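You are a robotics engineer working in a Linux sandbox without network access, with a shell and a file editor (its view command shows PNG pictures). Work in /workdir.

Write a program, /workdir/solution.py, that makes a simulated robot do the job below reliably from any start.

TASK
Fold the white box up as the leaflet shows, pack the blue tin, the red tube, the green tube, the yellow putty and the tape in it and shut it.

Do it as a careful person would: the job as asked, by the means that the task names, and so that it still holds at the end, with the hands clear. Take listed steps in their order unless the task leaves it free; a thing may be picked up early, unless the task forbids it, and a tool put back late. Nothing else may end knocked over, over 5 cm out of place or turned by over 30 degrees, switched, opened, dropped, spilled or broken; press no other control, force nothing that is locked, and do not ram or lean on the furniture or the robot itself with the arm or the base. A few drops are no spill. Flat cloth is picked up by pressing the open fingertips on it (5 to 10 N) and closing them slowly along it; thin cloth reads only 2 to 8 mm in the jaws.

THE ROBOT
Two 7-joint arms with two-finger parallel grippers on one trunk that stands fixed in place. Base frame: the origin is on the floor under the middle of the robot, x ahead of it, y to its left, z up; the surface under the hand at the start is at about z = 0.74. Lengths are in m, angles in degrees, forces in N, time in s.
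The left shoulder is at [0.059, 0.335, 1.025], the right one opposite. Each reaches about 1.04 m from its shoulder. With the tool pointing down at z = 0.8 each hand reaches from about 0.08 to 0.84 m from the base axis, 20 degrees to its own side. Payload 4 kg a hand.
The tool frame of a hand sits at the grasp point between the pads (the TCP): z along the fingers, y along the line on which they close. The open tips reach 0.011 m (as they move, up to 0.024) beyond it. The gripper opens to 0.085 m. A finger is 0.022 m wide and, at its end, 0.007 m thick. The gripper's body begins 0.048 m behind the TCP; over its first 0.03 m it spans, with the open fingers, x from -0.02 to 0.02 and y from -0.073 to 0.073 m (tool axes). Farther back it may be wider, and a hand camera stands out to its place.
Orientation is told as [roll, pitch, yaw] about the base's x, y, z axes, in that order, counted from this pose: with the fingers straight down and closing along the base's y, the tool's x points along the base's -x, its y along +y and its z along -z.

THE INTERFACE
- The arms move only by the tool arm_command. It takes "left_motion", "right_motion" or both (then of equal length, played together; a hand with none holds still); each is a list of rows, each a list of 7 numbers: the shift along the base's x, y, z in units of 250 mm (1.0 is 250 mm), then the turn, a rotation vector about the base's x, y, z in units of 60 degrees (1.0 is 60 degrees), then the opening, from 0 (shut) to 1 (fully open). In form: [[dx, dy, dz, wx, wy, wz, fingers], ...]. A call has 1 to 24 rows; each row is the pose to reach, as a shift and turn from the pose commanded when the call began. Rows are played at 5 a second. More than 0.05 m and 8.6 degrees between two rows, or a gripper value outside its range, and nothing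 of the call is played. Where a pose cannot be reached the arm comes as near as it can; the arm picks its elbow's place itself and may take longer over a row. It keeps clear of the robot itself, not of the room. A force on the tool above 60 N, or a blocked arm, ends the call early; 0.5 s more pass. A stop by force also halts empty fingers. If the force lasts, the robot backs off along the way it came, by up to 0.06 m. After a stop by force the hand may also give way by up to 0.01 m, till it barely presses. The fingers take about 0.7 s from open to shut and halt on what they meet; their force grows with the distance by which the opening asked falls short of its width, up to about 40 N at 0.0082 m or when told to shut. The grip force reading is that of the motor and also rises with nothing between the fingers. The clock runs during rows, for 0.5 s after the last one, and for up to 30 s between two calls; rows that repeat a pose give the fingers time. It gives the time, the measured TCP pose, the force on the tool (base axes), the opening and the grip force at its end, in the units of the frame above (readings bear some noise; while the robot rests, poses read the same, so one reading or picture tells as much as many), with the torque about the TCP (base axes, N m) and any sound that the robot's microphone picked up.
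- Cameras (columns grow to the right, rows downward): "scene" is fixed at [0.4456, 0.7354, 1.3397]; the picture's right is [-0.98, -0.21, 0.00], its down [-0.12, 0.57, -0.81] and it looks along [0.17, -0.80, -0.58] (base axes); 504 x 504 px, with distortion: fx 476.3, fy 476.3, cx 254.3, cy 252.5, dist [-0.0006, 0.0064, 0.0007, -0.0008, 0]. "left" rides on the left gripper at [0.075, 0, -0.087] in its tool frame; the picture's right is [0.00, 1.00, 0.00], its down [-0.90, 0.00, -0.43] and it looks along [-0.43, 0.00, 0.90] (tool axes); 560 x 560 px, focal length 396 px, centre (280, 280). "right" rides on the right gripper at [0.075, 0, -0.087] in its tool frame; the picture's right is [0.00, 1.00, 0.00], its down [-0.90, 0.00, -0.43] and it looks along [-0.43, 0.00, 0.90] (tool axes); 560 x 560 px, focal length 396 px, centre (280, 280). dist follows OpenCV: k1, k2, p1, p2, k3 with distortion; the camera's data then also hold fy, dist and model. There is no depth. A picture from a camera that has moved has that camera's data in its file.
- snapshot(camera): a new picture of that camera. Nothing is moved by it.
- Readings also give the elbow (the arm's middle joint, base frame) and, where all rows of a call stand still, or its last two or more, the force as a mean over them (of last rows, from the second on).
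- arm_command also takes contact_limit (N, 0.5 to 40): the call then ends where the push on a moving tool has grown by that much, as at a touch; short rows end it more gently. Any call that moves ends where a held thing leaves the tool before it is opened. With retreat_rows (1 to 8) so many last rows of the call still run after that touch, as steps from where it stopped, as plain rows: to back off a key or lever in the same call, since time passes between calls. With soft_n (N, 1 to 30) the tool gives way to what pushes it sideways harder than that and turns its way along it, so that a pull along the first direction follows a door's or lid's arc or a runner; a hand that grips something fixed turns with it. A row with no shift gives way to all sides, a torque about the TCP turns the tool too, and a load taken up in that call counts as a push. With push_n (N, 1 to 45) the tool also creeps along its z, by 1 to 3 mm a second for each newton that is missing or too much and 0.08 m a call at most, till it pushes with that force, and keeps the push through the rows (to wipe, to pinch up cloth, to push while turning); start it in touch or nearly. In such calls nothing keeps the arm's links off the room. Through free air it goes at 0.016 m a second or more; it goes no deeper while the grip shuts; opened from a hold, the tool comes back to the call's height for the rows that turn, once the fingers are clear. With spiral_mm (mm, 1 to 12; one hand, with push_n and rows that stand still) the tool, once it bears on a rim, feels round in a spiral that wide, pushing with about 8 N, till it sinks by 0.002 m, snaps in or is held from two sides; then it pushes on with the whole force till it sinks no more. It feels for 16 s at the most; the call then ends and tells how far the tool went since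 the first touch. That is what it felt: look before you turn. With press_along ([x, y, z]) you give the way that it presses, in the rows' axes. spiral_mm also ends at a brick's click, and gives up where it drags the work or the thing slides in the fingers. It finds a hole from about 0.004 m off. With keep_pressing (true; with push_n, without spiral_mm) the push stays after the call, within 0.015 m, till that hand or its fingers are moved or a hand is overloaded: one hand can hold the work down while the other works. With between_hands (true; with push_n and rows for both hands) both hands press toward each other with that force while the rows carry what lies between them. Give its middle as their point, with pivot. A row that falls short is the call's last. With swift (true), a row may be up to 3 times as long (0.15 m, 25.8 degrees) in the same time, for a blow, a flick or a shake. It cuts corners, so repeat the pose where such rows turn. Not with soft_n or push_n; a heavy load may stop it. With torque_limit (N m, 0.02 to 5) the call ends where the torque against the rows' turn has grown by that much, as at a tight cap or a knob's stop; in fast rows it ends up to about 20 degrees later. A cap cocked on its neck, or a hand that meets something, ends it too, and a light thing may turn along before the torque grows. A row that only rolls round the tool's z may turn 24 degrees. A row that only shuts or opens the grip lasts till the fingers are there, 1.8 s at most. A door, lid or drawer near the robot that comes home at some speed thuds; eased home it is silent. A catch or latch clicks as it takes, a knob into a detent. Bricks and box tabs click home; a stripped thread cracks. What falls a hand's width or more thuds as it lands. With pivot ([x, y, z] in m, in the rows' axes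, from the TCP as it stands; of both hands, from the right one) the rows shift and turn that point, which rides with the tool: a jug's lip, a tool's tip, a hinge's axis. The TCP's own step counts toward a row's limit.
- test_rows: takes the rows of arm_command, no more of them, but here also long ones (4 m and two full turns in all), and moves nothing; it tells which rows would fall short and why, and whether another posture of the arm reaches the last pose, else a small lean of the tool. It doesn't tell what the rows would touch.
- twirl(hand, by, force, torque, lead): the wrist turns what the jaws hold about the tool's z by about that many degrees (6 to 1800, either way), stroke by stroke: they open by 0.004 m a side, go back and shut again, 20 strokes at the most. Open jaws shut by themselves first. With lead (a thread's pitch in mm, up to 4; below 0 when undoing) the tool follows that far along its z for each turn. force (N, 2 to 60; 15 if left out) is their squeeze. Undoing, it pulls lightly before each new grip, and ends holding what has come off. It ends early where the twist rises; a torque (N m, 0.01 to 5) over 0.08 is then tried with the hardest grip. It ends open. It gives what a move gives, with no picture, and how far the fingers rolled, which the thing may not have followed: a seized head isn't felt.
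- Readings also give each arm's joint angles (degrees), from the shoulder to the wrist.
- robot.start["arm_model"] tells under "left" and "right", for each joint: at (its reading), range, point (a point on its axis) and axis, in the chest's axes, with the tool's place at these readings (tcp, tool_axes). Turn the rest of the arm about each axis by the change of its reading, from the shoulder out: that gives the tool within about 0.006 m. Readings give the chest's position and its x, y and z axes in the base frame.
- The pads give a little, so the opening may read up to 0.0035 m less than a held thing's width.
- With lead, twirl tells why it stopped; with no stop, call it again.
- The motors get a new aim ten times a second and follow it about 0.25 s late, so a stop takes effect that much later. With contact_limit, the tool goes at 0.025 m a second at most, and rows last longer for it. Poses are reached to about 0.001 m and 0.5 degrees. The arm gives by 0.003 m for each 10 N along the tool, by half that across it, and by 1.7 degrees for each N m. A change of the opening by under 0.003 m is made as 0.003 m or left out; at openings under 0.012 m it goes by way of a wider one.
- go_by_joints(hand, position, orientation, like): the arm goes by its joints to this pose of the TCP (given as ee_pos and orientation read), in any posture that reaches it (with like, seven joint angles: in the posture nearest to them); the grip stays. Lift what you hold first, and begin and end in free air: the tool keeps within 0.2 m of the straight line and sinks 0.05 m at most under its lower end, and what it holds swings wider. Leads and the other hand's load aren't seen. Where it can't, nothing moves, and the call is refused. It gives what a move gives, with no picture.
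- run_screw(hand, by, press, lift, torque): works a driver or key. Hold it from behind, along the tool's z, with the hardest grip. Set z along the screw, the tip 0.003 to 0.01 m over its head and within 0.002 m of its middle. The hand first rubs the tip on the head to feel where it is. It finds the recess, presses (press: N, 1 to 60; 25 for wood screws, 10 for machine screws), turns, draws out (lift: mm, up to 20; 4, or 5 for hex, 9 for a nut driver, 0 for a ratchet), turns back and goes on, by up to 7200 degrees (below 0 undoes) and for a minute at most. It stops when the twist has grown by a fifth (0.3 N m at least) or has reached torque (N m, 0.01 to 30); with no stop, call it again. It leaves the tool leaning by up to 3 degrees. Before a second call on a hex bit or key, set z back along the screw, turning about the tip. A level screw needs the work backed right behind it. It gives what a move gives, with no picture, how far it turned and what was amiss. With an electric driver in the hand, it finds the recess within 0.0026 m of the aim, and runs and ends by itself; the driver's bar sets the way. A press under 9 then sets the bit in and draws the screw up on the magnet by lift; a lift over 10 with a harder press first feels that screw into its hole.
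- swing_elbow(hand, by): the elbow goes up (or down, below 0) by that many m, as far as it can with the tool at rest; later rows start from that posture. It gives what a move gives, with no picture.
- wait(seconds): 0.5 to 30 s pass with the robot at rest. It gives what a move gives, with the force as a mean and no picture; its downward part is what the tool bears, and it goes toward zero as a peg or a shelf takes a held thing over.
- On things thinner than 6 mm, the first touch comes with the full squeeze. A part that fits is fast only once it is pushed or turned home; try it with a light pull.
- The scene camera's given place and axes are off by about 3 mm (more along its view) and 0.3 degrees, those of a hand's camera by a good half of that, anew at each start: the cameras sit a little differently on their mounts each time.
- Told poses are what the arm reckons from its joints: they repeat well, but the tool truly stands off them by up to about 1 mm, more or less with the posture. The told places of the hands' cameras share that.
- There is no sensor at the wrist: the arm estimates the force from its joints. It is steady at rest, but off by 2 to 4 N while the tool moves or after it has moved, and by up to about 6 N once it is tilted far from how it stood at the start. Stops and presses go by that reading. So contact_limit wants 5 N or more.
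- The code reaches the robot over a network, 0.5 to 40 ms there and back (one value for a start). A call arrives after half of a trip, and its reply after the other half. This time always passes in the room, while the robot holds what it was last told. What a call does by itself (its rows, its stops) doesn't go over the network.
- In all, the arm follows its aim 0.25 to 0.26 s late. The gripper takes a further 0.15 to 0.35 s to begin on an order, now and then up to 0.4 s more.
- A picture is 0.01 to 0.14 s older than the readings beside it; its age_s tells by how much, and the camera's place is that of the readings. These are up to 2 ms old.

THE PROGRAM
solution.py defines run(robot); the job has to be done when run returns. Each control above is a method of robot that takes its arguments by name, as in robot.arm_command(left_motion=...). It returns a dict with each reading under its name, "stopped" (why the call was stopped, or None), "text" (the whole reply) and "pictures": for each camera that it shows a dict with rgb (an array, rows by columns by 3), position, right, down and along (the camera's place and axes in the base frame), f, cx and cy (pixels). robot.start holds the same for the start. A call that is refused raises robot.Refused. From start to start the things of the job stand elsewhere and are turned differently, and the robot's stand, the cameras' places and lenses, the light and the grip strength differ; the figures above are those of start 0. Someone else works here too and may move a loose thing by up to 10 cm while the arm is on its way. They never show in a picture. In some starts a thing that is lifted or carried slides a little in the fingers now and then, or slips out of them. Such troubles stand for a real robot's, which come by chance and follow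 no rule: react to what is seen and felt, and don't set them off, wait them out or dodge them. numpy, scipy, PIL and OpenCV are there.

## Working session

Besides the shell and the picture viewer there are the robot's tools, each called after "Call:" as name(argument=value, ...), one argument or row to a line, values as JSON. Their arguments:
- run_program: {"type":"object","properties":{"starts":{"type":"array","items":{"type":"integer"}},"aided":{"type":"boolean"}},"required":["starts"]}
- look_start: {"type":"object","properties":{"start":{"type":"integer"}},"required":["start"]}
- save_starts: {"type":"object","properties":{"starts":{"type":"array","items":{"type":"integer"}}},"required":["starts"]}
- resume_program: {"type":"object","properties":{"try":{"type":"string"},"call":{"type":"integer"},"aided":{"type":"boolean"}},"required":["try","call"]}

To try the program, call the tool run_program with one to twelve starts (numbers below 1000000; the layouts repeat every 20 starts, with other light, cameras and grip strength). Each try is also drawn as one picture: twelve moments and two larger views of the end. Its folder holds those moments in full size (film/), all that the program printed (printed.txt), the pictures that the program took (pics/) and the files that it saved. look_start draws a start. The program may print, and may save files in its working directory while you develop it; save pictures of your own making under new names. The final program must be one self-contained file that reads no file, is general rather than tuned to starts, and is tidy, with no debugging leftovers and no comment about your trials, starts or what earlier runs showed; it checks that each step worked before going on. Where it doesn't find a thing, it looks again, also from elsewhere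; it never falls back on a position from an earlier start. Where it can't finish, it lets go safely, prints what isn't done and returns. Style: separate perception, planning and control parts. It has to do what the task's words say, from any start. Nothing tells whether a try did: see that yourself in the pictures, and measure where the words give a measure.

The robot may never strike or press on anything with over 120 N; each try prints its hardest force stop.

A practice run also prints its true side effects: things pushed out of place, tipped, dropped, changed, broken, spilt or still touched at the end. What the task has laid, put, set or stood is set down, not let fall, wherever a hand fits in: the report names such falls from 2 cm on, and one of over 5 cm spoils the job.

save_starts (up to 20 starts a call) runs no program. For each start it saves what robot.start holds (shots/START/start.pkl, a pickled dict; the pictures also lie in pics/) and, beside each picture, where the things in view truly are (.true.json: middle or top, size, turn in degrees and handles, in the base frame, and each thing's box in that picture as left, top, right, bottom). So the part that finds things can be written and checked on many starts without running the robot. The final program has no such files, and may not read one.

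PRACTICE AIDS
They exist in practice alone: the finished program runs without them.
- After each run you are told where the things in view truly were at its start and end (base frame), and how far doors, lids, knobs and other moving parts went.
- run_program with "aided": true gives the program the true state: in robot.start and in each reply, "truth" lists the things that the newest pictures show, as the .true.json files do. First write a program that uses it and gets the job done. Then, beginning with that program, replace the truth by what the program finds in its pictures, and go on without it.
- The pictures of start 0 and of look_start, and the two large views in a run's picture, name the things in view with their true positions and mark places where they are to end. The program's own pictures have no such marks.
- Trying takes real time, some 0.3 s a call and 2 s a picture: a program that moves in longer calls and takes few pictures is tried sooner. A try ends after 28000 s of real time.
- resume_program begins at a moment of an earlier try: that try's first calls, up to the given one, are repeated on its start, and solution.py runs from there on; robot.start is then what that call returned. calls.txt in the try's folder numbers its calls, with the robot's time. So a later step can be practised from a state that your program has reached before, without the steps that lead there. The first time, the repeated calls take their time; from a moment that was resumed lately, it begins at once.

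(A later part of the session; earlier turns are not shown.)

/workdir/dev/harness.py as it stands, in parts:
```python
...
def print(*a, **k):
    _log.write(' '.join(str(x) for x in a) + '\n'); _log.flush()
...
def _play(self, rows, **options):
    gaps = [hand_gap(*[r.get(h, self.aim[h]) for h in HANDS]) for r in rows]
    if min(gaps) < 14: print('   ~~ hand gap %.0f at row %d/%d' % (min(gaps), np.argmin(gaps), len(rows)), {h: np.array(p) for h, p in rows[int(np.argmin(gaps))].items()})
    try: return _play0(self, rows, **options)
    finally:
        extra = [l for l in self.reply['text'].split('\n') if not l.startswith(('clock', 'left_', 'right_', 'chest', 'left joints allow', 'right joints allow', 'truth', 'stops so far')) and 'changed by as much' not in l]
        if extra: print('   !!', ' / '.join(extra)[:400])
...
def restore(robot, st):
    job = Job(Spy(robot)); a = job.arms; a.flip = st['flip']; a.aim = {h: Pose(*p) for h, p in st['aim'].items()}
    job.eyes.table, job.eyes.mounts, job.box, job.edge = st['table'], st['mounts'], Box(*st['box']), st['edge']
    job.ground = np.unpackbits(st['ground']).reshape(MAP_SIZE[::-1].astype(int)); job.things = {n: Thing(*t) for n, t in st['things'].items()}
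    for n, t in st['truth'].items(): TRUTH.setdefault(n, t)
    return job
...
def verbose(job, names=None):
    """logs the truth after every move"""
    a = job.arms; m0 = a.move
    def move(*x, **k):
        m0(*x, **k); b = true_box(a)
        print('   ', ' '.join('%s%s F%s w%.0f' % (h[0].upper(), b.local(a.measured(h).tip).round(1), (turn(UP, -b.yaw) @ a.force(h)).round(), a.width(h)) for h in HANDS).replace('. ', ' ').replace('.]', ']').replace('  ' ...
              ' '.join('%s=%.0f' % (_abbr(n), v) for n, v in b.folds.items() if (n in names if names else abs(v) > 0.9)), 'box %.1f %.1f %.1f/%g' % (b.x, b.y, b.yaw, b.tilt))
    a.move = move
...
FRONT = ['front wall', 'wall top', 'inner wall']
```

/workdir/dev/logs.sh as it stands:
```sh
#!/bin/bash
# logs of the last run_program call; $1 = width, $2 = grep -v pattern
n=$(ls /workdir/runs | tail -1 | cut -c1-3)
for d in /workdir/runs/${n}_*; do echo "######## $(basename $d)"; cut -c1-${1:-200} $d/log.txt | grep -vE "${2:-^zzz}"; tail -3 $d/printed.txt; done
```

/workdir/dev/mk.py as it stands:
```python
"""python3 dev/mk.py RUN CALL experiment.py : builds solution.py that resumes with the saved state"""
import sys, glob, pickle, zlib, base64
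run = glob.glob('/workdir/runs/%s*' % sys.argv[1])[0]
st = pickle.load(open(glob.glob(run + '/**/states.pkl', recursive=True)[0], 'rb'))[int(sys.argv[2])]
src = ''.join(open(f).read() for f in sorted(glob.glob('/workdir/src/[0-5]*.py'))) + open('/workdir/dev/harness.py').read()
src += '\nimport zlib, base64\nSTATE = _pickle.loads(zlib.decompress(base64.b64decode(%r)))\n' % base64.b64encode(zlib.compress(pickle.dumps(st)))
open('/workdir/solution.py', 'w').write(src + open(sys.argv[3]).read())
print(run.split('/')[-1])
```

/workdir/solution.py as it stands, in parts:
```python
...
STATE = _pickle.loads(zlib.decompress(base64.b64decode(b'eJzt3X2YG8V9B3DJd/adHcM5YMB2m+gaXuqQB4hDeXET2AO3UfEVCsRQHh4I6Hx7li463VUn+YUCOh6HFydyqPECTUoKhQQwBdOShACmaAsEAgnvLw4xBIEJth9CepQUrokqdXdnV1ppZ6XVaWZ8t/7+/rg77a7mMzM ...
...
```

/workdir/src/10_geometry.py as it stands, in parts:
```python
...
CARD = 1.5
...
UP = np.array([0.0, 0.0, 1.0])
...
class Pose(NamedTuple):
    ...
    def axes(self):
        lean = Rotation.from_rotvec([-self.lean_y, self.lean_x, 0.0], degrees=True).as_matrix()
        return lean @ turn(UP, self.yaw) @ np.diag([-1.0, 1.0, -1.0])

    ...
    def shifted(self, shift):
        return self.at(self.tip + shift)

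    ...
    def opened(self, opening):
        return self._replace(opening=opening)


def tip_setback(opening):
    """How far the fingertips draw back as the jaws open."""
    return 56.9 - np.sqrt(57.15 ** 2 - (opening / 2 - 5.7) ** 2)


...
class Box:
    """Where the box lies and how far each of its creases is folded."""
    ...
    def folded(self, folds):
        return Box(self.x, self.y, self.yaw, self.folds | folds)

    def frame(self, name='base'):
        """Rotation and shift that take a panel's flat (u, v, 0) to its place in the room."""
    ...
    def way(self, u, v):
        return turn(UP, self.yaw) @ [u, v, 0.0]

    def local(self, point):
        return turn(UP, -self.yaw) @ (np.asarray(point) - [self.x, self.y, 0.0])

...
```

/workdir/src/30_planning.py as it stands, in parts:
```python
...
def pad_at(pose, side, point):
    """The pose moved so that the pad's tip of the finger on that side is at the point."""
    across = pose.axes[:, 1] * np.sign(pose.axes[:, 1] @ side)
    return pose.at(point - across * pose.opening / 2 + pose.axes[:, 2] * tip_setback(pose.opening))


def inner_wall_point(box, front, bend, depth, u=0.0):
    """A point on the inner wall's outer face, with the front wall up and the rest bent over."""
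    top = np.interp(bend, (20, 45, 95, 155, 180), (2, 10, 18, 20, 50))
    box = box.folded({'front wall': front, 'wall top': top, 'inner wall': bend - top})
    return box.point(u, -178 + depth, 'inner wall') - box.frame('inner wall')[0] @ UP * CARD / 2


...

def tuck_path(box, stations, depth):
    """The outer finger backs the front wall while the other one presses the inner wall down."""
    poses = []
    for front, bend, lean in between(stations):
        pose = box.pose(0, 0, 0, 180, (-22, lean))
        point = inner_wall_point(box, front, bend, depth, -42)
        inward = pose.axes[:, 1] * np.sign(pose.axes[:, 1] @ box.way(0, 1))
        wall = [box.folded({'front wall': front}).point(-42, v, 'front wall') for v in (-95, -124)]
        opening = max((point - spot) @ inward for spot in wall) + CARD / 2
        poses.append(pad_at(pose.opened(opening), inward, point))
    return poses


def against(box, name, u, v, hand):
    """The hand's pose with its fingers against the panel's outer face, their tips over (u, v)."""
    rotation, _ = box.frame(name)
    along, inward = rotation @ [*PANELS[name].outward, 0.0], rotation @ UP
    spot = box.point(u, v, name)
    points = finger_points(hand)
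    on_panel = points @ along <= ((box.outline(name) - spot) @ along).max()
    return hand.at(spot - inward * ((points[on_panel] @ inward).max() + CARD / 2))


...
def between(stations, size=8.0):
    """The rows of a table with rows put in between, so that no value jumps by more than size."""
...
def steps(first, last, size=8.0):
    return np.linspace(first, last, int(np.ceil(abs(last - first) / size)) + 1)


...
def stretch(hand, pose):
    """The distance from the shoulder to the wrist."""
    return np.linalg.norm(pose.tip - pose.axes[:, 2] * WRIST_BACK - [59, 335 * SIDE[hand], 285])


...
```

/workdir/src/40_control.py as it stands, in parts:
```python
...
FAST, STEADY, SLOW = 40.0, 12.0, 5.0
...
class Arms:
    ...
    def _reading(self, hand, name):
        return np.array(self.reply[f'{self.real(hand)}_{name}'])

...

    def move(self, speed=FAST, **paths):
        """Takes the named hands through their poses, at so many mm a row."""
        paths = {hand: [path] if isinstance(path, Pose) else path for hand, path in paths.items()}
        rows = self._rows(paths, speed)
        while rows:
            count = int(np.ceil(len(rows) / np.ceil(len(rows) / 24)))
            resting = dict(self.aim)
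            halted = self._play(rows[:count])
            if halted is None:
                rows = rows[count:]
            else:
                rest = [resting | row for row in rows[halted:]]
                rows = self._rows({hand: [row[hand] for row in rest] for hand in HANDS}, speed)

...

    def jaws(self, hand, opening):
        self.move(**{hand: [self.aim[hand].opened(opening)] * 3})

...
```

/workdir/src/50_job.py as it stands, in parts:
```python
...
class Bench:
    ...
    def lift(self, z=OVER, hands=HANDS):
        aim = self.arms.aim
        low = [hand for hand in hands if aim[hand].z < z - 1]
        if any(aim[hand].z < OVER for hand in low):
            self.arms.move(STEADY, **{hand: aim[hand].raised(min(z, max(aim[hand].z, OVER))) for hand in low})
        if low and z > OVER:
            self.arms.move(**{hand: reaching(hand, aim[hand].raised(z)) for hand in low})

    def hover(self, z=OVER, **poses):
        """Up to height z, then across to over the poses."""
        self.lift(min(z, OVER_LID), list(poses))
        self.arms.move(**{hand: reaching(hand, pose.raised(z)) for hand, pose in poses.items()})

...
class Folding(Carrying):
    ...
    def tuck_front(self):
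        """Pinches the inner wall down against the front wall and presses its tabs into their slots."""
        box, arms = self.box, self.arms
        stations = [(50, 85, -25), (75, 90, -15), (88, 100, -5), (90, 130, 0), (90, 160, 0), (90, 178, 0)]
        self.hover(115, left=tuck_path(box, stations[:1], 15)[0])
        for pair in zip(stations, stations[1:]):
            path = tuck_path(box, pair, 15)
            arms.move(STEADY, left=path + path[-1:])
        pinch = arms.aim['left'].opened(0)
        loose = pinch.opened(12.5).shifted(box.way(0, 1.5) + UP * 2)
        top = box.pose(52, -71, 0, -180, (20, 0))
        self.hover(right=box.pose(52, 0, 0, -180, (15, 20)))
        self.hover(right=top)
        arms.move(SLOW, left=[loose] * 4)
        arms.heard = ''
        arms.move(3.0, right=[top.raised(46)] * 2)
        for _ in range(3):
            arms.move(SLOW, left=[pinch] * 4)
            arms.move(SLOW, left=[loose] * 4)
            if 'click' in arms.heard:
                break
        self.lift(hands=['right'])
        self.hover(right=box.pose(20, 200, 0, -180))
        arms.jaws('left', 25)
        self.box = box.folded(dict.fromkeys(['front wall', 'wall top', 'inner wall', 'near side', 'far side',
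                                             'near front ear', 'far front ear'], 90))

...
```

View /workdir/start0/pics/000_scene.png

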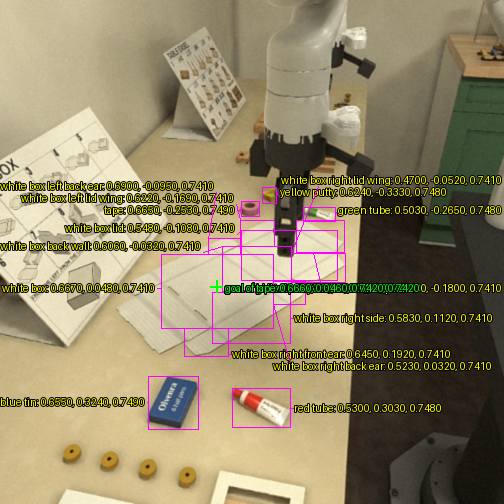

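```bash
cd /workdir && ls tmp | head -80; cat runs/040_start2/log.txt | cut -c1-220; ls runs/040_start2 runs/037_start9; ls notes* 2>/dev/null
```

```text
blank.png
col.py
edge.py
leaf.png
log.txt
m.png
plat.py
rect.png
rect.py
s1.py
scenes0.png
scenes1.png
t1.py
t2.py
t3.py
t4.py
t5.py
top0.png
top1.png
top10.png
top11.png
top12.png
top13.png
top14.png
top15.png
top16.png
top17.png
top18.png
top19.png
top2.png
top3.png
top4.png
top5.png
top6.png
top7.png
top8.png
top9.png
truth.py
== tuck_front call 0
    L[-40.9 -97.9 114.8] F[1 1 3] w32 R[-2.1 32.4 1.6] F[ 3 2 23] w0 FRONT=50 TOP=24 INNER=67 box 347.4 17.1 180.4/0
    L[-40.4 -71.6 61 ] F[ 3 -2 12] w36 R[-1.9 32.4 1.7] F[ 2 1 23] w0 FRONT=70 TOP=31 INNER=75 box 347.5 17.2 180.4/0
    L[-39.2 -60.4 53.4] F[ 6 -5 14] w38 R[-1.9 32.3 1.6] F[ 2 1 23] w0 FRONT=91 TOP=44 INNER=71 box 347.6 17.1 180.4/0
    L[-41.8 -57.7 35.6] F[2 1 7] w32 R[-2 32.3 1.7] F[ 2 1 23] w0 FRONT=87 TOP=42 INNER=93 box 347.6 17.0 180.3/0
    L[-42.5 -58 33 ] F[ 4 8 21] w25 R[-2.2 32.3 1.6] F[ 2 1 22] w0 FRONT=87 TOP=41 INNER=98 box 347.7 17.1 180.3/0
    L[-42.5 -58.2 32.8] F[ 4 14 26] w25 R[-2.2 32.2 1.6] F[ 1 0 22] w0 FRONT=87 TOP=44 INNER=95 box 347.7 17.3 180.4/0
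   !! stopped in row 7 (right hand): the held thing left the tool; the commanded pose is now the measured one
    L[-44.7 -27.3 20.4] F[0 1 4] w7 R[-1.4 76.7 74.6] F[-0 -2 -0] w0 FRONT=86 TOP=34 INNER=104 box 346.0 59.1 181.2/0
    L[-44.6 -26.5 20.3] F[1 1 4] w7 R[49.6 46.1 74.6] F[-0 -1 -1] w0 FRONT=86 TOP=34 INNER=103 box 345.9 59.6 181.3/0
    L[-45 -25.5 20.4] F[0 1 4] w7 R[ 48.7 -23.7 74.5] F[ 0 1 -0] w0 FRONT=86 TOP=33 INNER=103 box 345.5 60.6 181.4/0
    L[-45.5 -18.4 21.4] F[-0 0 3] w13 R[ 47.8 -19.2 74.5] F[ 0 1 -0] w0 FRONT=51 TOP=24 INNER=68 box 344.7 65.6 181.9/0
    L[-45.6 -18.4 21.5] F[-0 0 3] w13 R[ 47.3 -18.9 45.7] F[ 0 -0 1] w0 FRONT=51 TOP=24 INNER=68 box 344.7 65.6 181.9/0
    L[-46 -19.5 19.4] F[-0 1 2] w0 R[ 47.3 -19.1 46 ] F[ 0 -0 1] w0 FRONT=51 TOP=24 INNER=68 box 344.7 65.6 181.9/0
    L[-45.6 -18.2 21.5] F[-0 1 2] w13 R[ 47.3 -19 45.9] F[ 0 -0 1] w0 FRONT=51 TOP=24 INNER=68 box 344.7 65.6 181.9/0
    L[-45.4 -19.8 20 ] F[-1 1 2] w0 R[ 47.3 -19 45.9] F[ 0 -0 1] w0 FRONT=51 TOP=24 INNER=68 box 344.7 65.6 181.9/0
    L[-45.5 -18.3 21.9] F[-0 1 2] w13 R[ 47.3 -19.1 45.9] F[ 0 -0 1] w0 FRONT=51 TOP=24 INNER=68 box 344.7 65.6 181.9/0
    L[-46.1 -19.2 19.8] F[ 0 -0 2] w0 R[ 47.3 -19 45.9] F[ 0 -0 1] w0 FRONT=51 TOP=24 INNER=68 box 344.7 65.6 181.9/0
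    L[-45.5 -18.3 22 ] F[ 1 -0 2] w13 R[ 47.3 -19 45.9] F[ 0 -0 1] w0 FRONT=51 TOP=24 INNER=68 box 344.7 65.6 181.9/0
    L[-45.5 -18.3 22 ] F[1 0 2] w13 R[ 48.3 -20 74.5] F[ 1 1 -2] w0 FRONT=51 TOP=24 INNER=68 box 344.7 65.6 181.9/0
   !! left hand out of reach, approached as far as the arm can: row 7 (row 7: joint 3, 5 at its end (1 is at the shoulder); short by 0.039 m and 5.0 degrees)
  TROUBLE in tuck_front : a pose is out of reach call 20 {'left': array([389.8,  85.1,  22.4, 180.7,  22. ,   0.3,  12.5]), 'right': array([ 326.3, -149.6,   74.3, -179.5,   -4.2,    1.5,    0. ])}
runs/037_start9:
calls.txt
film
film.png
log.txt
looks.pkl
pics
printed.txt
solution.py
states.pkl

runs/040_start2:
calls.txt
film
film.png
log.txt
pics
printed.txt
solution.py
states.pkl
```

View /workdir/tmp/leaf.png

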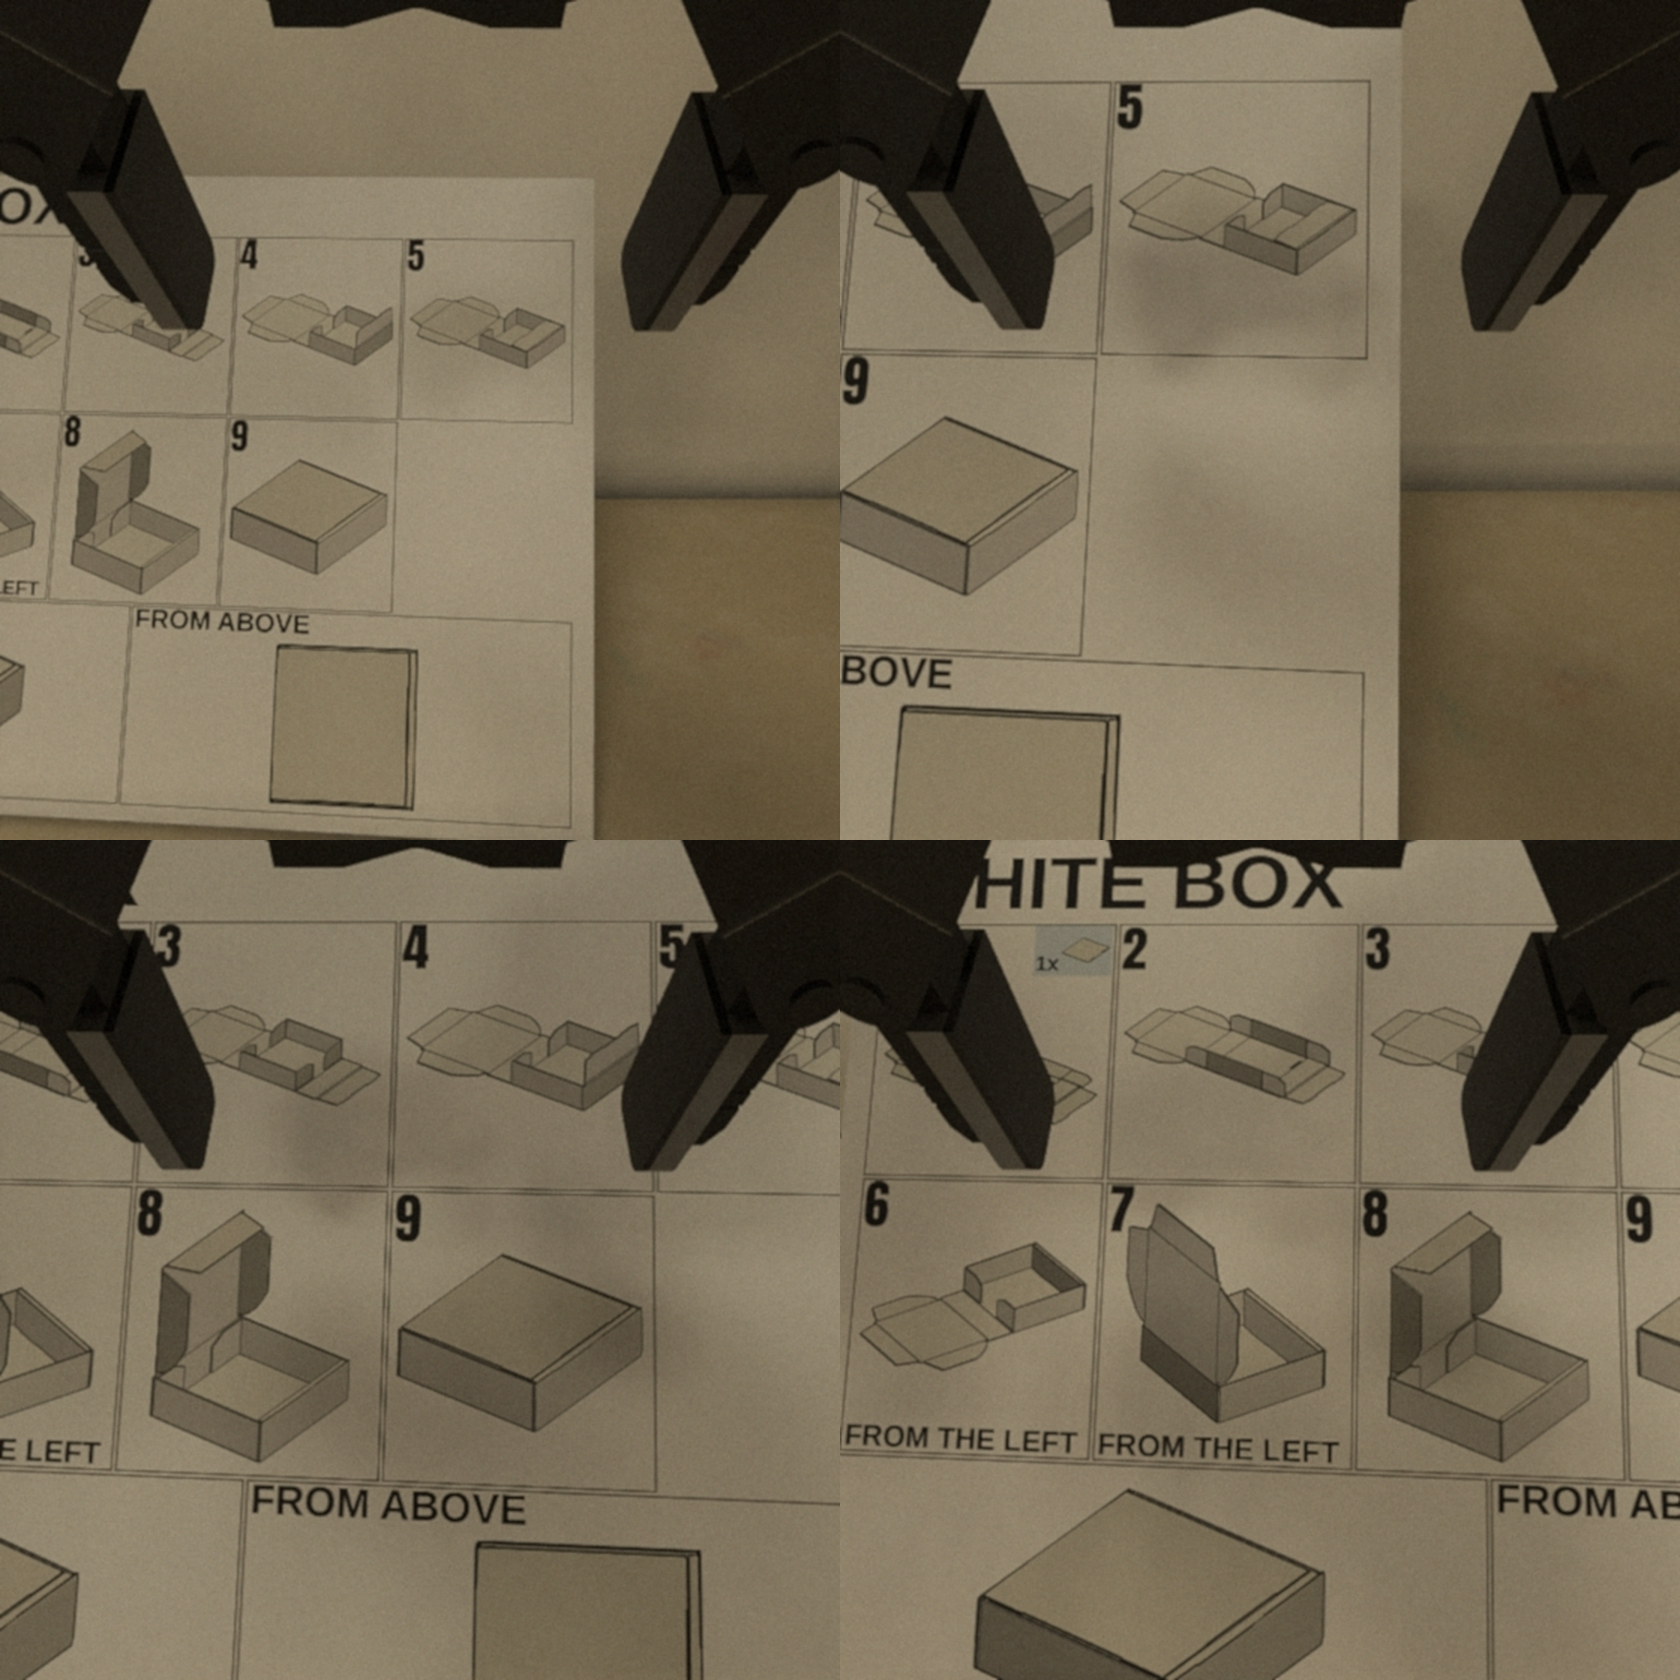

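```bash
cd /workdir && cat runs/035_start9/log.txt | cut -c1-200 | grep -v "~~" | head -70; cat runs/038_start2/log.txt | cut -c1-200 | grep -v "~~" | sed -n 1,80p
```

```text
  survey flip 1.0 box [435.3  38.5 181.1] err [ 0.7 -0.9  0.1] edge 249.8
    b 528 340 142 z9 err 0.8 -0.3 0 | r 368 287 13 z8 err 0.6 -0.6 -0 | g 438 -324 13 z8 err 0.5 0.5 -1 | y 602 -139 39 z8 err 0.2 -0.2 3 | t 603 -275 103 z9 err 0.6 0.0 0
    close left red tube 368 287 13 z8 err 1.0 -0.4 -0
    carry red tube left turn 180 lean [0. 0.] gap 12 to [367.8 304.    0. ] call 16
    width 22.4
   !! stopped in row 6 (left hand): the force on the tool changed by as much as was asked; the commanded pose now lies on the row's line, as far along as the tool got
    close left red tube 367 305 0 z8 err 0.8 -1.3 1
    close right green tube 438 -324 13 z8 err -0.2 -0.4 -0
    carry green tube right turn 180 lean [0. 0.] gap 12 to [ 439.8 -356.    -0. ] call 32
    width 22.4
    close right green tube 440 -356 0 z8 err 0.1 -0.7 0
  look true 106 18 180.0/0 err [ 0.7 -1.   0.1]  t=74
  look true 96 16 179.7/0 err [ 0.3 -0.8  0.2]  t=88
== loosen_wing call 68
  look true 96 16 179.7/0 err [ 0.4 -0.9  0.2] NW=35 t=124
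== loosen_far_side call 91
  look true 106 17 179.8/0 err [ 1.6 -0.7 -0. ] NS=1 NW=35 FS=24(31) FW=22(0) t=165
  look true 95 16 179.8/0 err [ 2.1 -0.9 -0.2] NS=1 NW=35 FS=24(31) FW=22(0) t=180
== loosen_flap call 126
  look true 97 16 179.2/0 err [ 2.1 -1.  -0.1] FLAP=18(29) NS=1 NW=35 FS=24(31) FW=22(0) t=220
  look true 94 16 179.3/0 err [ 1.9 -1.3 -0. ] FLAP=18(29) NS=1 NW=35 FS=24(31) FW=22(0) t=235
== loosen_inner_wall call 161
  look true 95 16 179.9/0 err [ 2.5 -1.  -0.1] TOP=-1 INNER=17(31) FLAP=18(29) NS=1 NFE=1 NW=35 FS=24(31) FFE=1 FW=22(0) t=275
== fold_sides call 183
  look true 97 15 180.2/0 err [ 2.  -1.   0.2] TOP=-1 INNER=17(31) FLAP=18(29) NS=86 NFE=-9(0) NBE=-9(0) NW=34 FS=85 FFE=-1 FBE=-1 FW=22(0) t=388
== fold_ears call 216
  look true 98 15 180.3/0 err [ 1.5 -0.9  0.1] TOP=-1 INNER=18(31) FLAP=18(29) NS=83 NFE=84 NBE=82 NW=34 FS=81 FFE=84 FBE=83 FW=22(0) t=503
== roll_front call 256
   !! stopped in row 5 (left hand): the held thing left the tool; the commanded pose is now the measured one
== tuck_front call 274
   !! stopped in row 6 (left hand): the held thing left the tool; the commanded pose is now the measured one
   !! heard: click, click
  look true 97 13 178.9/0 err [ 1.1  0.4 -0.1] FRONT=89 TOP=84(90) INNER=95 FLAP=19(29) NS=89 NFE=90 NBE=82 NW=34 FS=89 FFE=90 FBE=83 FW=22(0) t=574
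== shift_tray call 298
  look true 107 86 179.9/0 err [1.6 1.  0.4] FRONT=90 TOP=82(90) INNER=97(90) FLAP=19(29) NS=89 NFE=90 NBE=82 NW=34 FS=89 FFE=90 FBE=83 FW=22(0) t=589
== fold_back call 309
== fold_lid_flaps call 321
   !! right hand out of reach, approached as far as the arm can: row 3 (row 3: joint 4 at its end (1 is at the shoulder); short by 0.011 m and 0.0 degrees)
  TROUBLE in fold_lid_flaps : a pose is out of reach call 328 {'left': array([359.1, -51.5,  -7.4, 180.3,   2.9,  24. ,   0. ]), 'right': array([ 232.2, -130. ,   53.5, -179.6,   -3.9,   -8.8,    0. ]
  look true 109 85 180.3/0 err [0.9 1.2 0.1] FRONT=90 TOP=82(90) INNER=97(90) BACK=22(0) LID=9(0) FLAP=24 NS=89 NFE=90 NBE=82 NW=34 FS=89 FFE=90 FBE=83 FW=23(0) t=649
== fold_back call 337
== fold_lid_flaps call 349
   !! right hand out of reach, approached as far as the arm can: row 4 (row 4: joint 4 at its end (1 is at the shoulder); short by 0.011 m and 0.0 degrees)
  TROUBLE in fold_lid_flaps : a pose is out of reach call 355 {'left': array([360.4, -51.3,  -5. , 180.4,   2.8,  24. ,   0. ]), 'right': array([ 234.5, -129.5,   45.8, -179.6,   -3.1,   -8.4,    0. ]
  look true 109 86 180.9/0 err [0.7 1.2 0.1] FRONT=90 TOP=82(90) INNER=97(90) BACK=24(0) LID=9(0) FLAP=24(29) NS=89 NFE=90 NBE=82 NW=34 FS=89 FFE=90 FBE=83 FW=23(0) t=711
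== fold_back call 364
== fold_lid_flaps call 376
   !! right hand out of reach, approached as far as the arm can: row 3 (row 3: joint 4 at its end (1 is at the shoulder); short by 0.011 m and 0.0 degrees)
  TROUBLE in fold_lid_flaps : a pose is out of reach call 382 {'left': array([362.1, -50.4,  -5. , 181. ,   2.6,  24. ,   0. ]), 'right': array([ 235.5, -129.8,   55.1, -179.2,   -3.8,   -9.2,    0. ]
Stopped: a pose is out of reach.  Not done: fold the back wall, the wings and the flap, pack the blue tin, pack the red tube, pack the green tube, pack the yellow putty, pack the tape, shut the lid
== end call 386 real 385 cpu 26
  survey flip -1.0 box [391.7  35.  180.7] err [ 1.1 -2.5  0.1] edge 250.0
    b 469 -357 51 z9 err 0.9 -2.5 -0 | r 319 -320 -2 z8 err 1.6 -1.2 -1 | g 426 308 -13 z8 err -0.4 -1.5 0 | y 531 310 -142 z8 err 0.6 -1.4 -0 | t 615 345 -118 z9 err -0.2 2.0 0
    close right red tube 319 -320 -2 z8 err -1.0 -1.2 -1
    carry red tube right turn 180 lean [0. 0.] gap 12 to [ 320. -356.   -0.] call 16
    width 22.7
   !! stopped in row 6 (left hand): the force on the tool changed by as much as was asked; the commanded pose now lies on the row's line, as far along as the tool got
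    close right red tube 321 -357 -0 z8 err -1.5 -0.8 -0
  look true 101 20 179.6/0 err [ 0.8 -2.3  0.1]  t=56
  look true 95 18 179.7/0 err [ 0.7 -2.7  0.2]  t=72
== loosen_wing call 53
  look true 95 18 179.8/0 err [ 0.9 -2.4  0.1] NW=35 t=110
== loosen_far_side call 76
  look true 100 19 179.6/0 err [ 2.1 -2.5 -0. ] NS=1 NW=35 FS=24(31) FBE=-1 FW=22(0) t=152
  look true 94 19 179.6/0 err [ 2.2 -2.9 -0.1] NS=1 NW=35 FS=24(31) FBE=-1 FW=22(0) t=167
== loosen_flap call 111
  look BAD None true 96 19 179.1/0 err [ 2.4 -3.1 -0.1] FLAP=15(29) NS=1 NW=35 FS=24(31) FBE=-1 FW=22(0) t=209
== loosen_inner_wall call 133
  look true 98 19 179.7/0 err [ 2.4 -2.2 -0.1] TOP=-1 INNER=17(31) FLAP=15(29) NS=1 NFE=1 NW=35 FS=24(31) FFE=1 FBE=-1 FW=22(0) t=251
  look true 94 18 179.6/0 err [ 2.  -2.7 -0. ] TOP=-1 INNER=17(31) FLAP=15(29) NS=1 NFE=1 NW=35 FS=24(31) FFE=1 FBE=-1 FW=22(0) t=266
== fold_sides call 168
  look BAD None true 96 16 180.4/0 err [ 1.3 -3.4  0.3] TOP=-1 INNER=17(31) FLAP=15(29) NS=87 NFE=-12(0) NBE=-12(0) NW=35 FS=86 FFE=-8(0) FBE=-8(0) FW=22(0) t=380
== fold_ears call 201
  look true 97 16 180.5/0 err [ 1.8 -3.   0.2] TOP=-1 INNER=17(31) FLAP=15(29) NS=83 NFE=85 NBE=84 NW=34 FS=82 FFE=82 FBE=82 FW=23(0) t=492
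== roll_front call 241
== tuck_front call 259
   !! stopped in row 7 (right hand): the held thing left the tool; the commanded pose is now the measured one
   !! left hand out of reach, approached as far as the arm can: row 7 (row 7: joint 3, 5 at its end (1 is at the shoulder); short by 0.039 m and 5.0 degrees)
  TROUBLE in tuck_front : a pose is out of reach call 279 {'left': array([389.8,  85.1,  22.4, 180.7,  22. ,   0.3,  12.5]), 'right': array([ 325.6, -150.2,   74.5, -179.6,   -4.6,    1.8,    0. ])}
  look true 92 69 176.6/0 err [-0.5 -1.8 -0.2] FRONT=50 TOP=24 INNER=68 FLAP=16(29) NS=88 NFE=86 NBE=84 NW=34 FS=86 FFE=84 FBE=82 FW=23(0) t=569
== roll_front call 288
== tuck_front call 305
   !! stops so far: 1, the hardest at 63 N / stopped in row 5 (right hand): the force on the tool passed its limit at 63 N (the readings are from after the stop); the commanded pose is now the measure
  TROUBLE in tuck_front : stopped in row 5 (right hand): the force on the tool passed its limit at 63 N (the readings are from after the stop); the commanded pose is now the measured one call 310 {'le
   !! stops so far: 1, the hardest at 63 N
   !! stops so far: 1, the hardest at 63 N
   !! stops so far: 1, the hardest at 63 N
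   !! stops so far: 1, the hardest at 63 N
  look BAD None true 93 68 176.3/0 err [ 0.5 -6.5 -0.1] FRONT=47 TOP=24 INNER=68 FLAP=16(29) NS=87 NFE=85 NBE=84 NW=34 FS=86 FFE=84 FBE=82 FW=23(0) t=624
== roll_front call 319
   !! stops so far: 1, the hardest at 63 N
   !! stops so far: 1, the hardest at 63 N
   !! stops so far: 1, the hardest at 63 N
   !! stops so far: 1, the hardest at 63 N
   !! stops so far: 1, the hardest at 63 N
   !! stops so far: 1, the hardest at 63 N
   !! stops so far: 1, the hardest at 63 N
   !! stops so far: 1, the hardest at 63 N
   !! stops so far: 1, the hardest at 63 N
   !! stops so far: 1, the hardest at 63 N
   !! stops so far: 1, the hardest at 63 N
   !! stops so far: 1, the hardest at 63 N
   !! stops so far: 1, the hardest at 63 N
   !! stops so far: 1, the hardest at 63 N
   !! stops so far: 1, the hardest at 63 N
   !! stops so far: 1, the hardest at 63 N
== tuck_front call 336
   !! stops so far: 1, the hardest at 63 N
   !! stops so far: 1, the hardest at 63 N
   !! stops so far: 1, the hardest at 63 N
   !! stops so far: 1, the hardest at 63 N
   !! stops so far: 2, the hardest at 63 N / stopped in row 4 (right hand): the force on the tool passed its limit at 60 N (the readings are from after the stop); the commanded pose is now the measure
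  TROUBLE in tuck_front : stopped in row 4 (right hand): the force on the tool passed its limit at 60 N (the readings are from after the stop); the commanded pose is now the measured one call 341 {'le
   !! stops so far: 2, the hardest at 63 N
   !! stops so far: 2, the hardest at 63 N
   !! stops so far: 2, the hardest at 63 N
Stopped: stopped in row 4 (right hand): the force on the tool passed its limit at 60 N (the readings are from after the stop); the commanded pose is now the measured one.  Not done: fold the front wal
== end call 345 real 323 cpu 22
```

```bash
cd /workdir && mkdir -p snap/src_040 && cp src/*.py snap/src_040/ && python3 - <<'E'
import re
p='src/30_planning.py'; s=open(p).read()
old=s[s.index('def tuck_path'):s.index('def against')]
new='''def behind_front(box, front):
    """The open hand astride the front wall's bent top, with its outer fingertip against the wall."""
    box = box.folded({'front wall': front})
    spot = box.point(-42, -112, 'front wall') - box.frame('front wall')[0] @ UP * CARD / 2
    return pad_at(box.pose(0, 0, 0, 180, (-8, -38), 80), box.way(0, -1), spot)


def tuck_path(box, stations, depth):
    """The outer finger backs the upright front wall while the other one presses the inner wall down.

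    Stations: the inner wall's bend, and the hand's lean along u and v.
    """
    wall = box.folded({'front wall': 90}).point(-42, -112, 'front wall') - box.way(0, CARD / 2)
    poses = []
    for bend, *lean in between(stations):
        pose = box.pose(0, 0, 0, 180, lean)
        point = inner_wall_point(box, 90, bend, depth, -42)
        inward = pose.axes[:, 1] * np.sign(pose.axes[:, 1] @ box.way(0, 1))
        poses.append(pad_at(pose.opened((point - wall) @ box.way(0, 1) / (inward @ box.way(0, 1))), inward, point))
    return poses


'''
s=s.replace(old,new); open(p,'w').write(s)
p='src/50_job.py'; s=open(p).read()
old=s[s.index("        stations = [(50, 85, -25)"):s.index("        pinch = arms.aim['left'].opened(0)")]
new='''        rise = [behind_front(box, front) for front in steps(40, 90)]
        start = rise[0].shifted(box.way(0, -16))
        self.hover(115, left=start)
        arms.move(STEADY, left=[start] + rise + rise[-1:])
        stations = [(92, -8, -33), (110, -14, -20), (130, -20, -5), (160, -22, 0), (178, -22, 0)]
        arms.move(3.0, left=tuck_path(box, stations[:1], 15))
        for pair in zip(stations, stations[1:]):
            path = tuck_path(box, pair, 15)
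            arms.move(STEADY, left=path + path[-1:])
'''
s=s.replace(old,new); open(p,'w').write(s)
E
cat > tmp/t6.py <<'E'
exec(open('/workdir/dev/pt.py').read())
b=Box(342,15,180)
def sh(p):
    a=p.axes[:,1]*np.sign(p.axes[:,1]@b.way(0,1)); t=p.tip-p.axes[:,2]*tip_setback(p.opening)
    print(b.local(t-a*p.opening/2), b.local(t+a*p.opening/2), 'w %.1f'%p.opening, np.array(p[3:6]), 'st %.0f'%stretch('left',p))
for f in (40,60,90): sh(behind_front(b,f))
for p in tuck_path(b,[(92, -8, -33), (110, -14, -20), (130, -20, -5), (160, -22, 0), (178, -22, 0)],15): sh(p)
E
python3 tmp/t6.py
```

```text
[ -42.  -104.    23.5] [-45.6 -40.9  72.6] w 80.0 [180.   8.  38.] st 372
[-42.  -94.5  31.8] [-45.6 -31.4  80.9] w 80.0 [180.   8.  38.] st 374
[-42.  -76.5  37. ] [-45.6 -13.4  86.1] w 80.0 [180.   8.  38.] st 377
[-40.3 -76.5  31.4] [-42.  -40.9  54.4] w 42.4 [180.   8.  33.] st 378
[-40.3 -76.5  31.7] [-42.  -41.1  50.9] w 40.3 [180.   10.   28.7] st 395
[-40.3 -76.5  31.9] [-42.  -41.6  47.5] w 38.2 [180.   12.   24.3] st 414
[-40.5 -76.5  32. ] [-42.  -42.6  44.2] w 36.1 [180.  14.  20.] st 433
[-40.8 -76.5  32. ] [-42.  -44.   40.6] w 33.6 [180.  16.  15.] st 454
[-41.2 -76.5  31.9] [-42.  -45.8  37.2] w 31.1 [180.  18.  10.] st 476
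[-41.6 -76.5  31.6] [-42.  -48.   34.1] w 28.6 [180.  20.   5.] st 498
[-41.7 -76.4  29.3] [-42.  -50.9  30.9] w 25.6 [180.   20.5   3.7] st 503
[-41.8 -76.5  27.2] [-42.  -54.2  28.1] w 22.3 [180.   21.    2.5] st 508
[-41.9 -76.5  25.4] [-42.  -57.8  25.8] w 18.7 [180.   21.5   1.2] st 513
[-42.  -76.5  23.7] [-42.  -61.1  23.7] w 15.3 [180.  22.  -0.] st 518
[-42.  -76.5  22.2] [-42.  -63.8  22.2] w 12.7 [180.  22.  -0.] st 517
[-42.  -76.4  21.1] [-42.  -66.5  21.1] w 9.9 [180.  22.  -0.] st 516
[-42.  -76.5  20.2] [-42.  -69.4  20.2] w 7.0 [180.  22.  -0.] st 515
```

```bash
cd /workdir && python3 - <<'E'
p='src/50_job.py'; s=open(p).read()
s=s.replace("""        self.lift(hands=['right'])
        self.hover(right=box.pose(20, 200, 0, -180))
""","""        self.lift(hands=['right'])
        self.hover(right=box.pose(0, 200, 0, -180))
""")
open(p,'w').write(s)
p='src/40_control.py'; s=open(p).read()
print(s[s.index('    def move('):s.index('    def jaws')])
E
sed -i "s/'truth', 'stops so far')) and/'truth')) and not re.fullmatch(r'stops so far: \\\\d+, the hardest at \\\\d+ N', l) and/" dev/harness.py; grep -n "stops so far" dev/harness.py
cat > dev/e4.py <<'E'

def run(robot):
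    job = restore(robot, STATE); verbose(job, FRONT)
    m0 = job.arms.move
    def mv(*a, **k):
        try: m0(*a, **k)
        finally:
            if 'right' in k: print('      j', np.array(job.arms._reading('right', 'joint angles')), job.arms._reading('right', 'elbow') * 1000)
    job.arms.move = mv
    job.tuck_front()
E
python3 dev/mk.py 038_start2 259 dev/e4.py
```

```text
    def move(self, speed=FAST, **paths):
        """Takes the named hands through their poses, at so many mm a row."""
        paths = {hand: [path] if isinstance(path, Pose) else path for hand, path in paths.items()}
        rows = self._rows(paths, speed)
        while rows:
            count = int(np.ceil(len(rows) / np.ceil(len(rows) / 24)))
            resting = dict(self.aim)
            halted = self._play(rows[:count])
            if halted is None:
                rows = rows[count:]
            else:
                rest = [resting | row for row in rows[halted:]]
                rows = self._rows({hand: [row[hand] for row in rest] for hand in HANDS}, speed)

    def feel(self, hand, pose, limit):
        """Moves a hand gently to the pose, or as far as it can before it pushes with that force."""
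        self._play(self._rows({hand: [pose]}, SLOW), contact_limit=limit)
        return np.linalg.norm(self.aim[hand].tip - pose.tip)

    def _play(self, rows, **options):
        """One call.  Gives the row to go on from if card merely slid off the fingers."""
        motions = {self.real(hand) + '_motion': [self._row(hand, row[hand]) for row in rows]
                   for hand in rows[0]}
        self.reply = self.robot.arm_command(**motions, **options)
        self.heard += self.reply['text']
        self.aim.update(rows[-1])
        why = self.reply['stopped']
        if why or 'out of reach' in self.reply['text']:
            for hand in HANDS if why else rows[0]:
                self.aim[hand] = self.measured(hand).opened(self.aim[hand].opening)
            row = re.search(r'row (\d+).*held thing left', why or '')
            if row and not self.carrying:
                return min(int(row.group(1)), len(rows)) - 1
            if row or not (why and options):
                raise Trouble(why or 'a pose is out of reach')
        return None


29:        extra = [l for l in self.reply['text'].split('\n') if not l.startswith(('clock', 'left_', 'right_', 'chest', 'left joints allow', 'right joints allow', 'truth')) and not re.fullmatch(r'stops so far: \d+, the hardest at \d+ N', l) and 'changed by as much' not in l]
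038_start2
```

Call:
resume_program(
  try="038_start2",
  call=259,
  aided=true,
)

```text
start 2: the program crashed; ended at 566 s after 21 calls; force stops 0; side effects: none; picture: runs/041_start2/film.png
truly, at the start (base frame, m): white box middle [0.392, -0.035, 0.741], turned -1.0 degrees; blue tin middle [0.469, 0.357, 0.749], turned -51.0 degrees; white box inside top [0.392, -0.034, 0.742], turned -1.0 degrees; red tube middle [0.319, 0.32, 0.748], turned 2.0 degrees; green tube middle [0.426, -0.308, 0.748], turned 13.0 degrees; yellow putty middle [0.531, -0.31, 0.748], turned 142.0 degrees; tape middle [0.615, -0.345, 0.749], turned 118.0 degrees; white box right back ear middle [0.498, 0.063, 0.741], turned to 0.0 degrees (shut 90.0, open 0.0); white box back wall middle [0.393, 0.065, 0.741], turned to -0.0 degrees (shut 90.0, open 0.0); white box right lid wing middle [0.49, 0.163, 0.741], turned to 0.0 degrees (shut 90.0, open 0.0); white box lid middle [0.394, 0.16, 0.741], turned to 0.0 degrees (shut 90.0, open 0.0); white box right front ear middle [0.496, -0.138, 0.741], turned to -0.0 degrees (shut 90.0, open 0.0); white box inner wall middle [0.39, -0.189, 0.741], turned to -0.0 degrees (shut 90.0, open 0.0); white box wall top middle [0.39, -0.162, 0.741], turned to -0.0 degrees (shut 90.0, open 0.0); white box right side middle [0.498, -0.036, 0.741], turned to -0.0 degrees (shut 90.0, open 0.0); white box front wall middle [0.391, -0.135, 0.741], turned to -0.0 degrees (shut 90.0, open 0.0)
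truly, at the end (base frame, m): white box middle [0.347, -0.015, 0.741], turned 1.0 degrees; blue tin middle [0.469, 0.357, 0.749], turned -51.0 degrees; white box inside top [0.347, -0.013, 0.743], turned 1.0 degrees; red tube middle [0.321, 0.357, 0.748], turned 0.0 degrees; tape middle [0.615, -0.345, 0.749], turned 118.0 degrees; white box right front ear middle [0.4, -0.087, 0.766], turned to 89.6 degrees (shut 90.0, open 0.0); white box wall top middle [0.347, -0.088, 0.79], turned to 76.4 degrees (shut 90.0, open 0.0); white box inner wall middle [0.347, -0.085, 0.767], turned to 102.5 degrees (shut 90.0, open 0.0); white box front wall middle [0.348, -0.091, 0.766], turned to 89.6 degrees (shut 90.0, open 0.0); white box right side middle [0.429, -0.014, 0.766], turned to 88.8 degrees (shut 90.0, open 0.0); white box left front ear middle [0.295, -0.088, 0.766], turned to 89.6 degrees (shut 90.0, open 0.0); white box lid middle [0.345, 0.181, 0.741], turned to 0.0 degrees (shut 90.0, open 0.0); white box back wall middle [0.346, 0.085, 0.741], turned to -0.0 degrees (shut 90.0, open 0.0); white box left back ear middle [0.291, 0.06, 0.766], turned to 83.7 degrees (shut 90.0, open 0.0); white box right back ear middle [0.401, 0.062, 0.766], turned to 82.2 degrees (shut 90.0, open 0.0); white box left lid wing middle [0.252, 0.183, 0.752], turned to 34.4 degrees (shut 90.0, open 0.0)
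truly, parts that move: white box right back ear turns from 90 (shut) to 0 (open) degrees: 0 at the start, 0 to 82.3 on the way, 82.2 at the end; white box back wall turns from 90 (shut) to 0 (open) degrees: -0 at the start, -0.2 to 0.3 on the way, -0 at the end; white box right lid wing turns from 90 (shut) to 0 (open) degrees: 0 at the start, 0 to 0 on the way, 0 at the end; white box lid turns from 90 (shut) to 0 (open) degrees: 0 at the start, 0 to 0 on the way, 0 at the end; white box right front ear turns from 90 (shut) to 0 (open) degrees: -0 at the start, -0 to 93.2 on the way, 89.6 at the end; white box inner wall turns from 90 (shut) to 0 (open) degrees: -0 at the start, -0 to 122.6 on the way, 102.5 at the end; white box wall top turns from 90 (shut) to 0 (open) degrees: -0 at the start, -0 to 81.7 on the way, 76.4 at the end; white box right side turns from 90 (shut) to 0 (open) degrees: -0 at the start, -0 to 88.8 on the way, 88.8 at the end
Traceback (most recent call last):
  File "solution.py", line 1684, in run
    job.tuck_front()
    ~~~~~~~~~~~~~~^^
  File "solution.py", line 1639, in g
    try: return f(self, *a, **k)
                ~^^^^^^^^^^^^^^^
  File "solution.py", line 1373, in tuck_front
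    self.hover(right=box.pose(0, 200, 0, -180))
    ~~~~~~~~~~^^^^^^^^^^^^^^^^^^^^^^^^^^^^^^^^^
  File "solution.py", line 1057, in hover
    self.arms.move(**{hand: reaching(hand, pose.raised(z)) for hand, pose in poses.items()})
    ~~~~~~~~~~~~~~^^^^^^^^^^^^^^^^^^^^^^^^^^^^^^^^^^^^^^^^^^^^^^^^^^^^^^^^^^^^^^^^^^^^^^^^^^
  File "solution.py", line 1680, in mv
    try: m0(*a, **k)
         ~~^^^^^^^^^
  File "solution.py", line 1660, in move
    m0(*x, **k); b = true_box(a)
    ~~^^^^^^^^^
  File "solution.py", line 946, in move
    halted = self._play(rows[:count])
  File "solution.py", line 1513, in _play
    try: return _play0(self, rows, **options)
                ~~~~~~^^^^^^^^^^^^^^^^^^^^^^^
  File "solution.py", line 973, in _play
    raise Trouble(why or 'a pose is out of reach')
<run_path>.Trouble: a pose is out of reach
```

```bash
cd /workdir && dev/logs.sh 200
```

```text
######## 041_start2
== tuck_front call 0
    L[-43.3 -78.9 114.2] F[1 2 2] w81 R[-2.1 32.4 1.7] F[ 3 1 24] w0 FRONT=50 TOP=24 INNER=67 box 347.4 17.1 180.4/0
    L[-42.3 -36.4 51.8] F[ 2 -3 0] w81 R[-1.9 32.4 1.6] F[ 2 1 23] w0 FRONT=90 TOP=23 INNER=67 box 347.6 17.2 180.4/0
    L[-42.5 -56.8 41.9] F[-0 -4 4] w42 R[-2 32.5 1.6] F[ 2 1 23] w0 FRONT=91 TOP=24 INNER=69 box 347.7 17.1 180.3/0
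    L[-41.1 -59 37.2] F[ 3 -5 6] w36 R[-2.1 32.3 1.6] F[ 2 1 23] w0 FRONT=91 TOP=29 INNER=86 box 347.7 16.9 180.3/0
    L[-41 -62 33.9] F[ 3 -4 6] w28 R[-2 32.3 1.6] F[ 2 1 23] w0 FRONT=91 TOP=32 INNER=102 box 347.7 16.9 180.3/0
    L[-42.2 -68.1 26.6] F[ 3 -4 10] w16 R[-2.2 32.3 1.6] F[ 2 1 23] w0 FRONT=90 TOP=46 INNER=116 box 347.6 16.9 180.3/0
    L[-42.6 -72 23.5] F[ 1 -5 9] w9 R[-2.1 32.3 1.6] F[ 2 1 23] w0 FRONT=90 TOP=55 INNER=123 box 347.7 16.8 180.3/0
    L[-42.3 -72.5 22.3] F[-0 -2 7] w8 R[-1.9 31.3 73.9] F[ 0 -0 0] w0 FRONT=90 TOP=58 INNER=122 box 347.7 14.3 180.2/0
      j [-129.9  -38.7 -136.   124.3  -77.7   61.2   50.2] [ 218.1  115.  1350. ]
    L[-42.3 -72.4 22.3] F[ 1 -1 8] w8 R[50.8 0.9 74.3] F[-1 -0 0] w0 FRONT=90 TOP=58 INNER=122 box 347.5 14.1 180.2/0
      j [ -93.8  -29.4 -134.2  135.5  -99.5   23.    46.8] [  58.1  119.  1389. ]
    L[-42.3 -72.4 22.3] F[ 0 -1 6] w8 R[ 51.5 -70.1 74.8] F[1 0 0] w0 FRONT=90 TOP=58 INNER=122 box 347.5 14.0 180.2/0
      j [-100.   -34.4 -166.2  107.4 -159.7  -33.1   95.2] [  84.1   91.  1371.1]
    L[-42.3 -70.1 21.7] F[ 0 -1 2] w13 R[ 50.9 -68.2 74.8] F[ 1 -0 -0] w0 FRONT=90 TOP=51 INNER=118 box 347.6 16.0 180.3/0
    L[-41.7 -70.6 21.8] F[-0 -2 0] w13 R[ 51.9 -68.5 54.2] F[ 3 2 19] w0 FRONT=89 TOP=68 INNER=103 box 348.0 16.0 180.0/1
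      j [ -99.6  -36.8 -165.6  108.5 -159.1  -29.4   93.7] [  85.1   76.8 1361.2]
    L[-42.6 -72.8 21 ] F[-1 -2 4] w8 R[ 50.9 -68.9 53.7] F[ 4 4 18] w0 FRONT=90 TOP=73 INNER=107 box 347.0 15.0 180.0/1
    L[-41.6 -71.1 22.2] F[ 2 -1 2] w13 R[ 50.9 -69.7 53.2] F[ 2 3 16] w0 FRONT=90 TOP=77 INNER=102 box 347.0 15.0 180.0/2
    L[-42.3 -72.4 20.8] F[ 1 -2 5] w8 R[ 50.6 -68.4 53.3] F[ 3 4 16] w0 FRONT=90 TOP=78 INNER=102 box 347.0 15.0 180.0/1
    L[-41 -71.8 21.8] F[ 1 -0 2] w13 R[ 51.7 -69.4 53.1] F[ 1 2 15] w0 FRONT=90 TOP=80 INNER=99 box 347.0 15.0 179.0/2
    L[-41.7 -72.2 20.2] F[ 1 -1 3] w8 R[ 51.3 -68.2 53.1] F[ 2 3 17] w0 FRONT=90 TOP=80 INNER=100 box 347.5 15.2 179.7/0
    L[-40.8 -72 21.1] F[ 1 -0 2] w13 R[ 51.7 -69.6 52.9] F[ 0 1 16] w0 FRONT=90 TOP=82 INNER=97 box 347.0 15.0 179.0/2
    L[-41.6 -71.6 21 ] F[1 0 2] w13 R[ 51.5 -68.4 74.5] F[ 1 0 -2] w0 FRONT=90 TOP=77 INNER=102 box 347.3 14.8 179.7/0
      j [-100.1  -34.4 -166.3  107.6 -159.3  -32.8   94.9] [  83.9   92.  1371. ]
   !! left hand out of reach, approached as far as the arm can: row 6 (row 6: joint 3, 5 at its end (1 is at the shoulder); short by 0.01 m and 3.0 degrees)
      j [-143.5  -21.8 -176.5  126.8 -174.9  -27.8  143. ] [ 175.   221.8 1414.9]
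  TROUBLE in tuck_front : a pose is out of reach call 20 {'left': array([389.8,  85.1,  22.4, 180.7,  22. ,   0.3,  12.5]), 'right': array([ 341.5, -139. ,   74.7, -179.3,   -5. ,    1.1,    0. ])}
  File "solution.py", line 973, in _play
    raise Trouble(why or 'a pose is out of reach')
<run_path>.Trouble: a pose is out of reach
```

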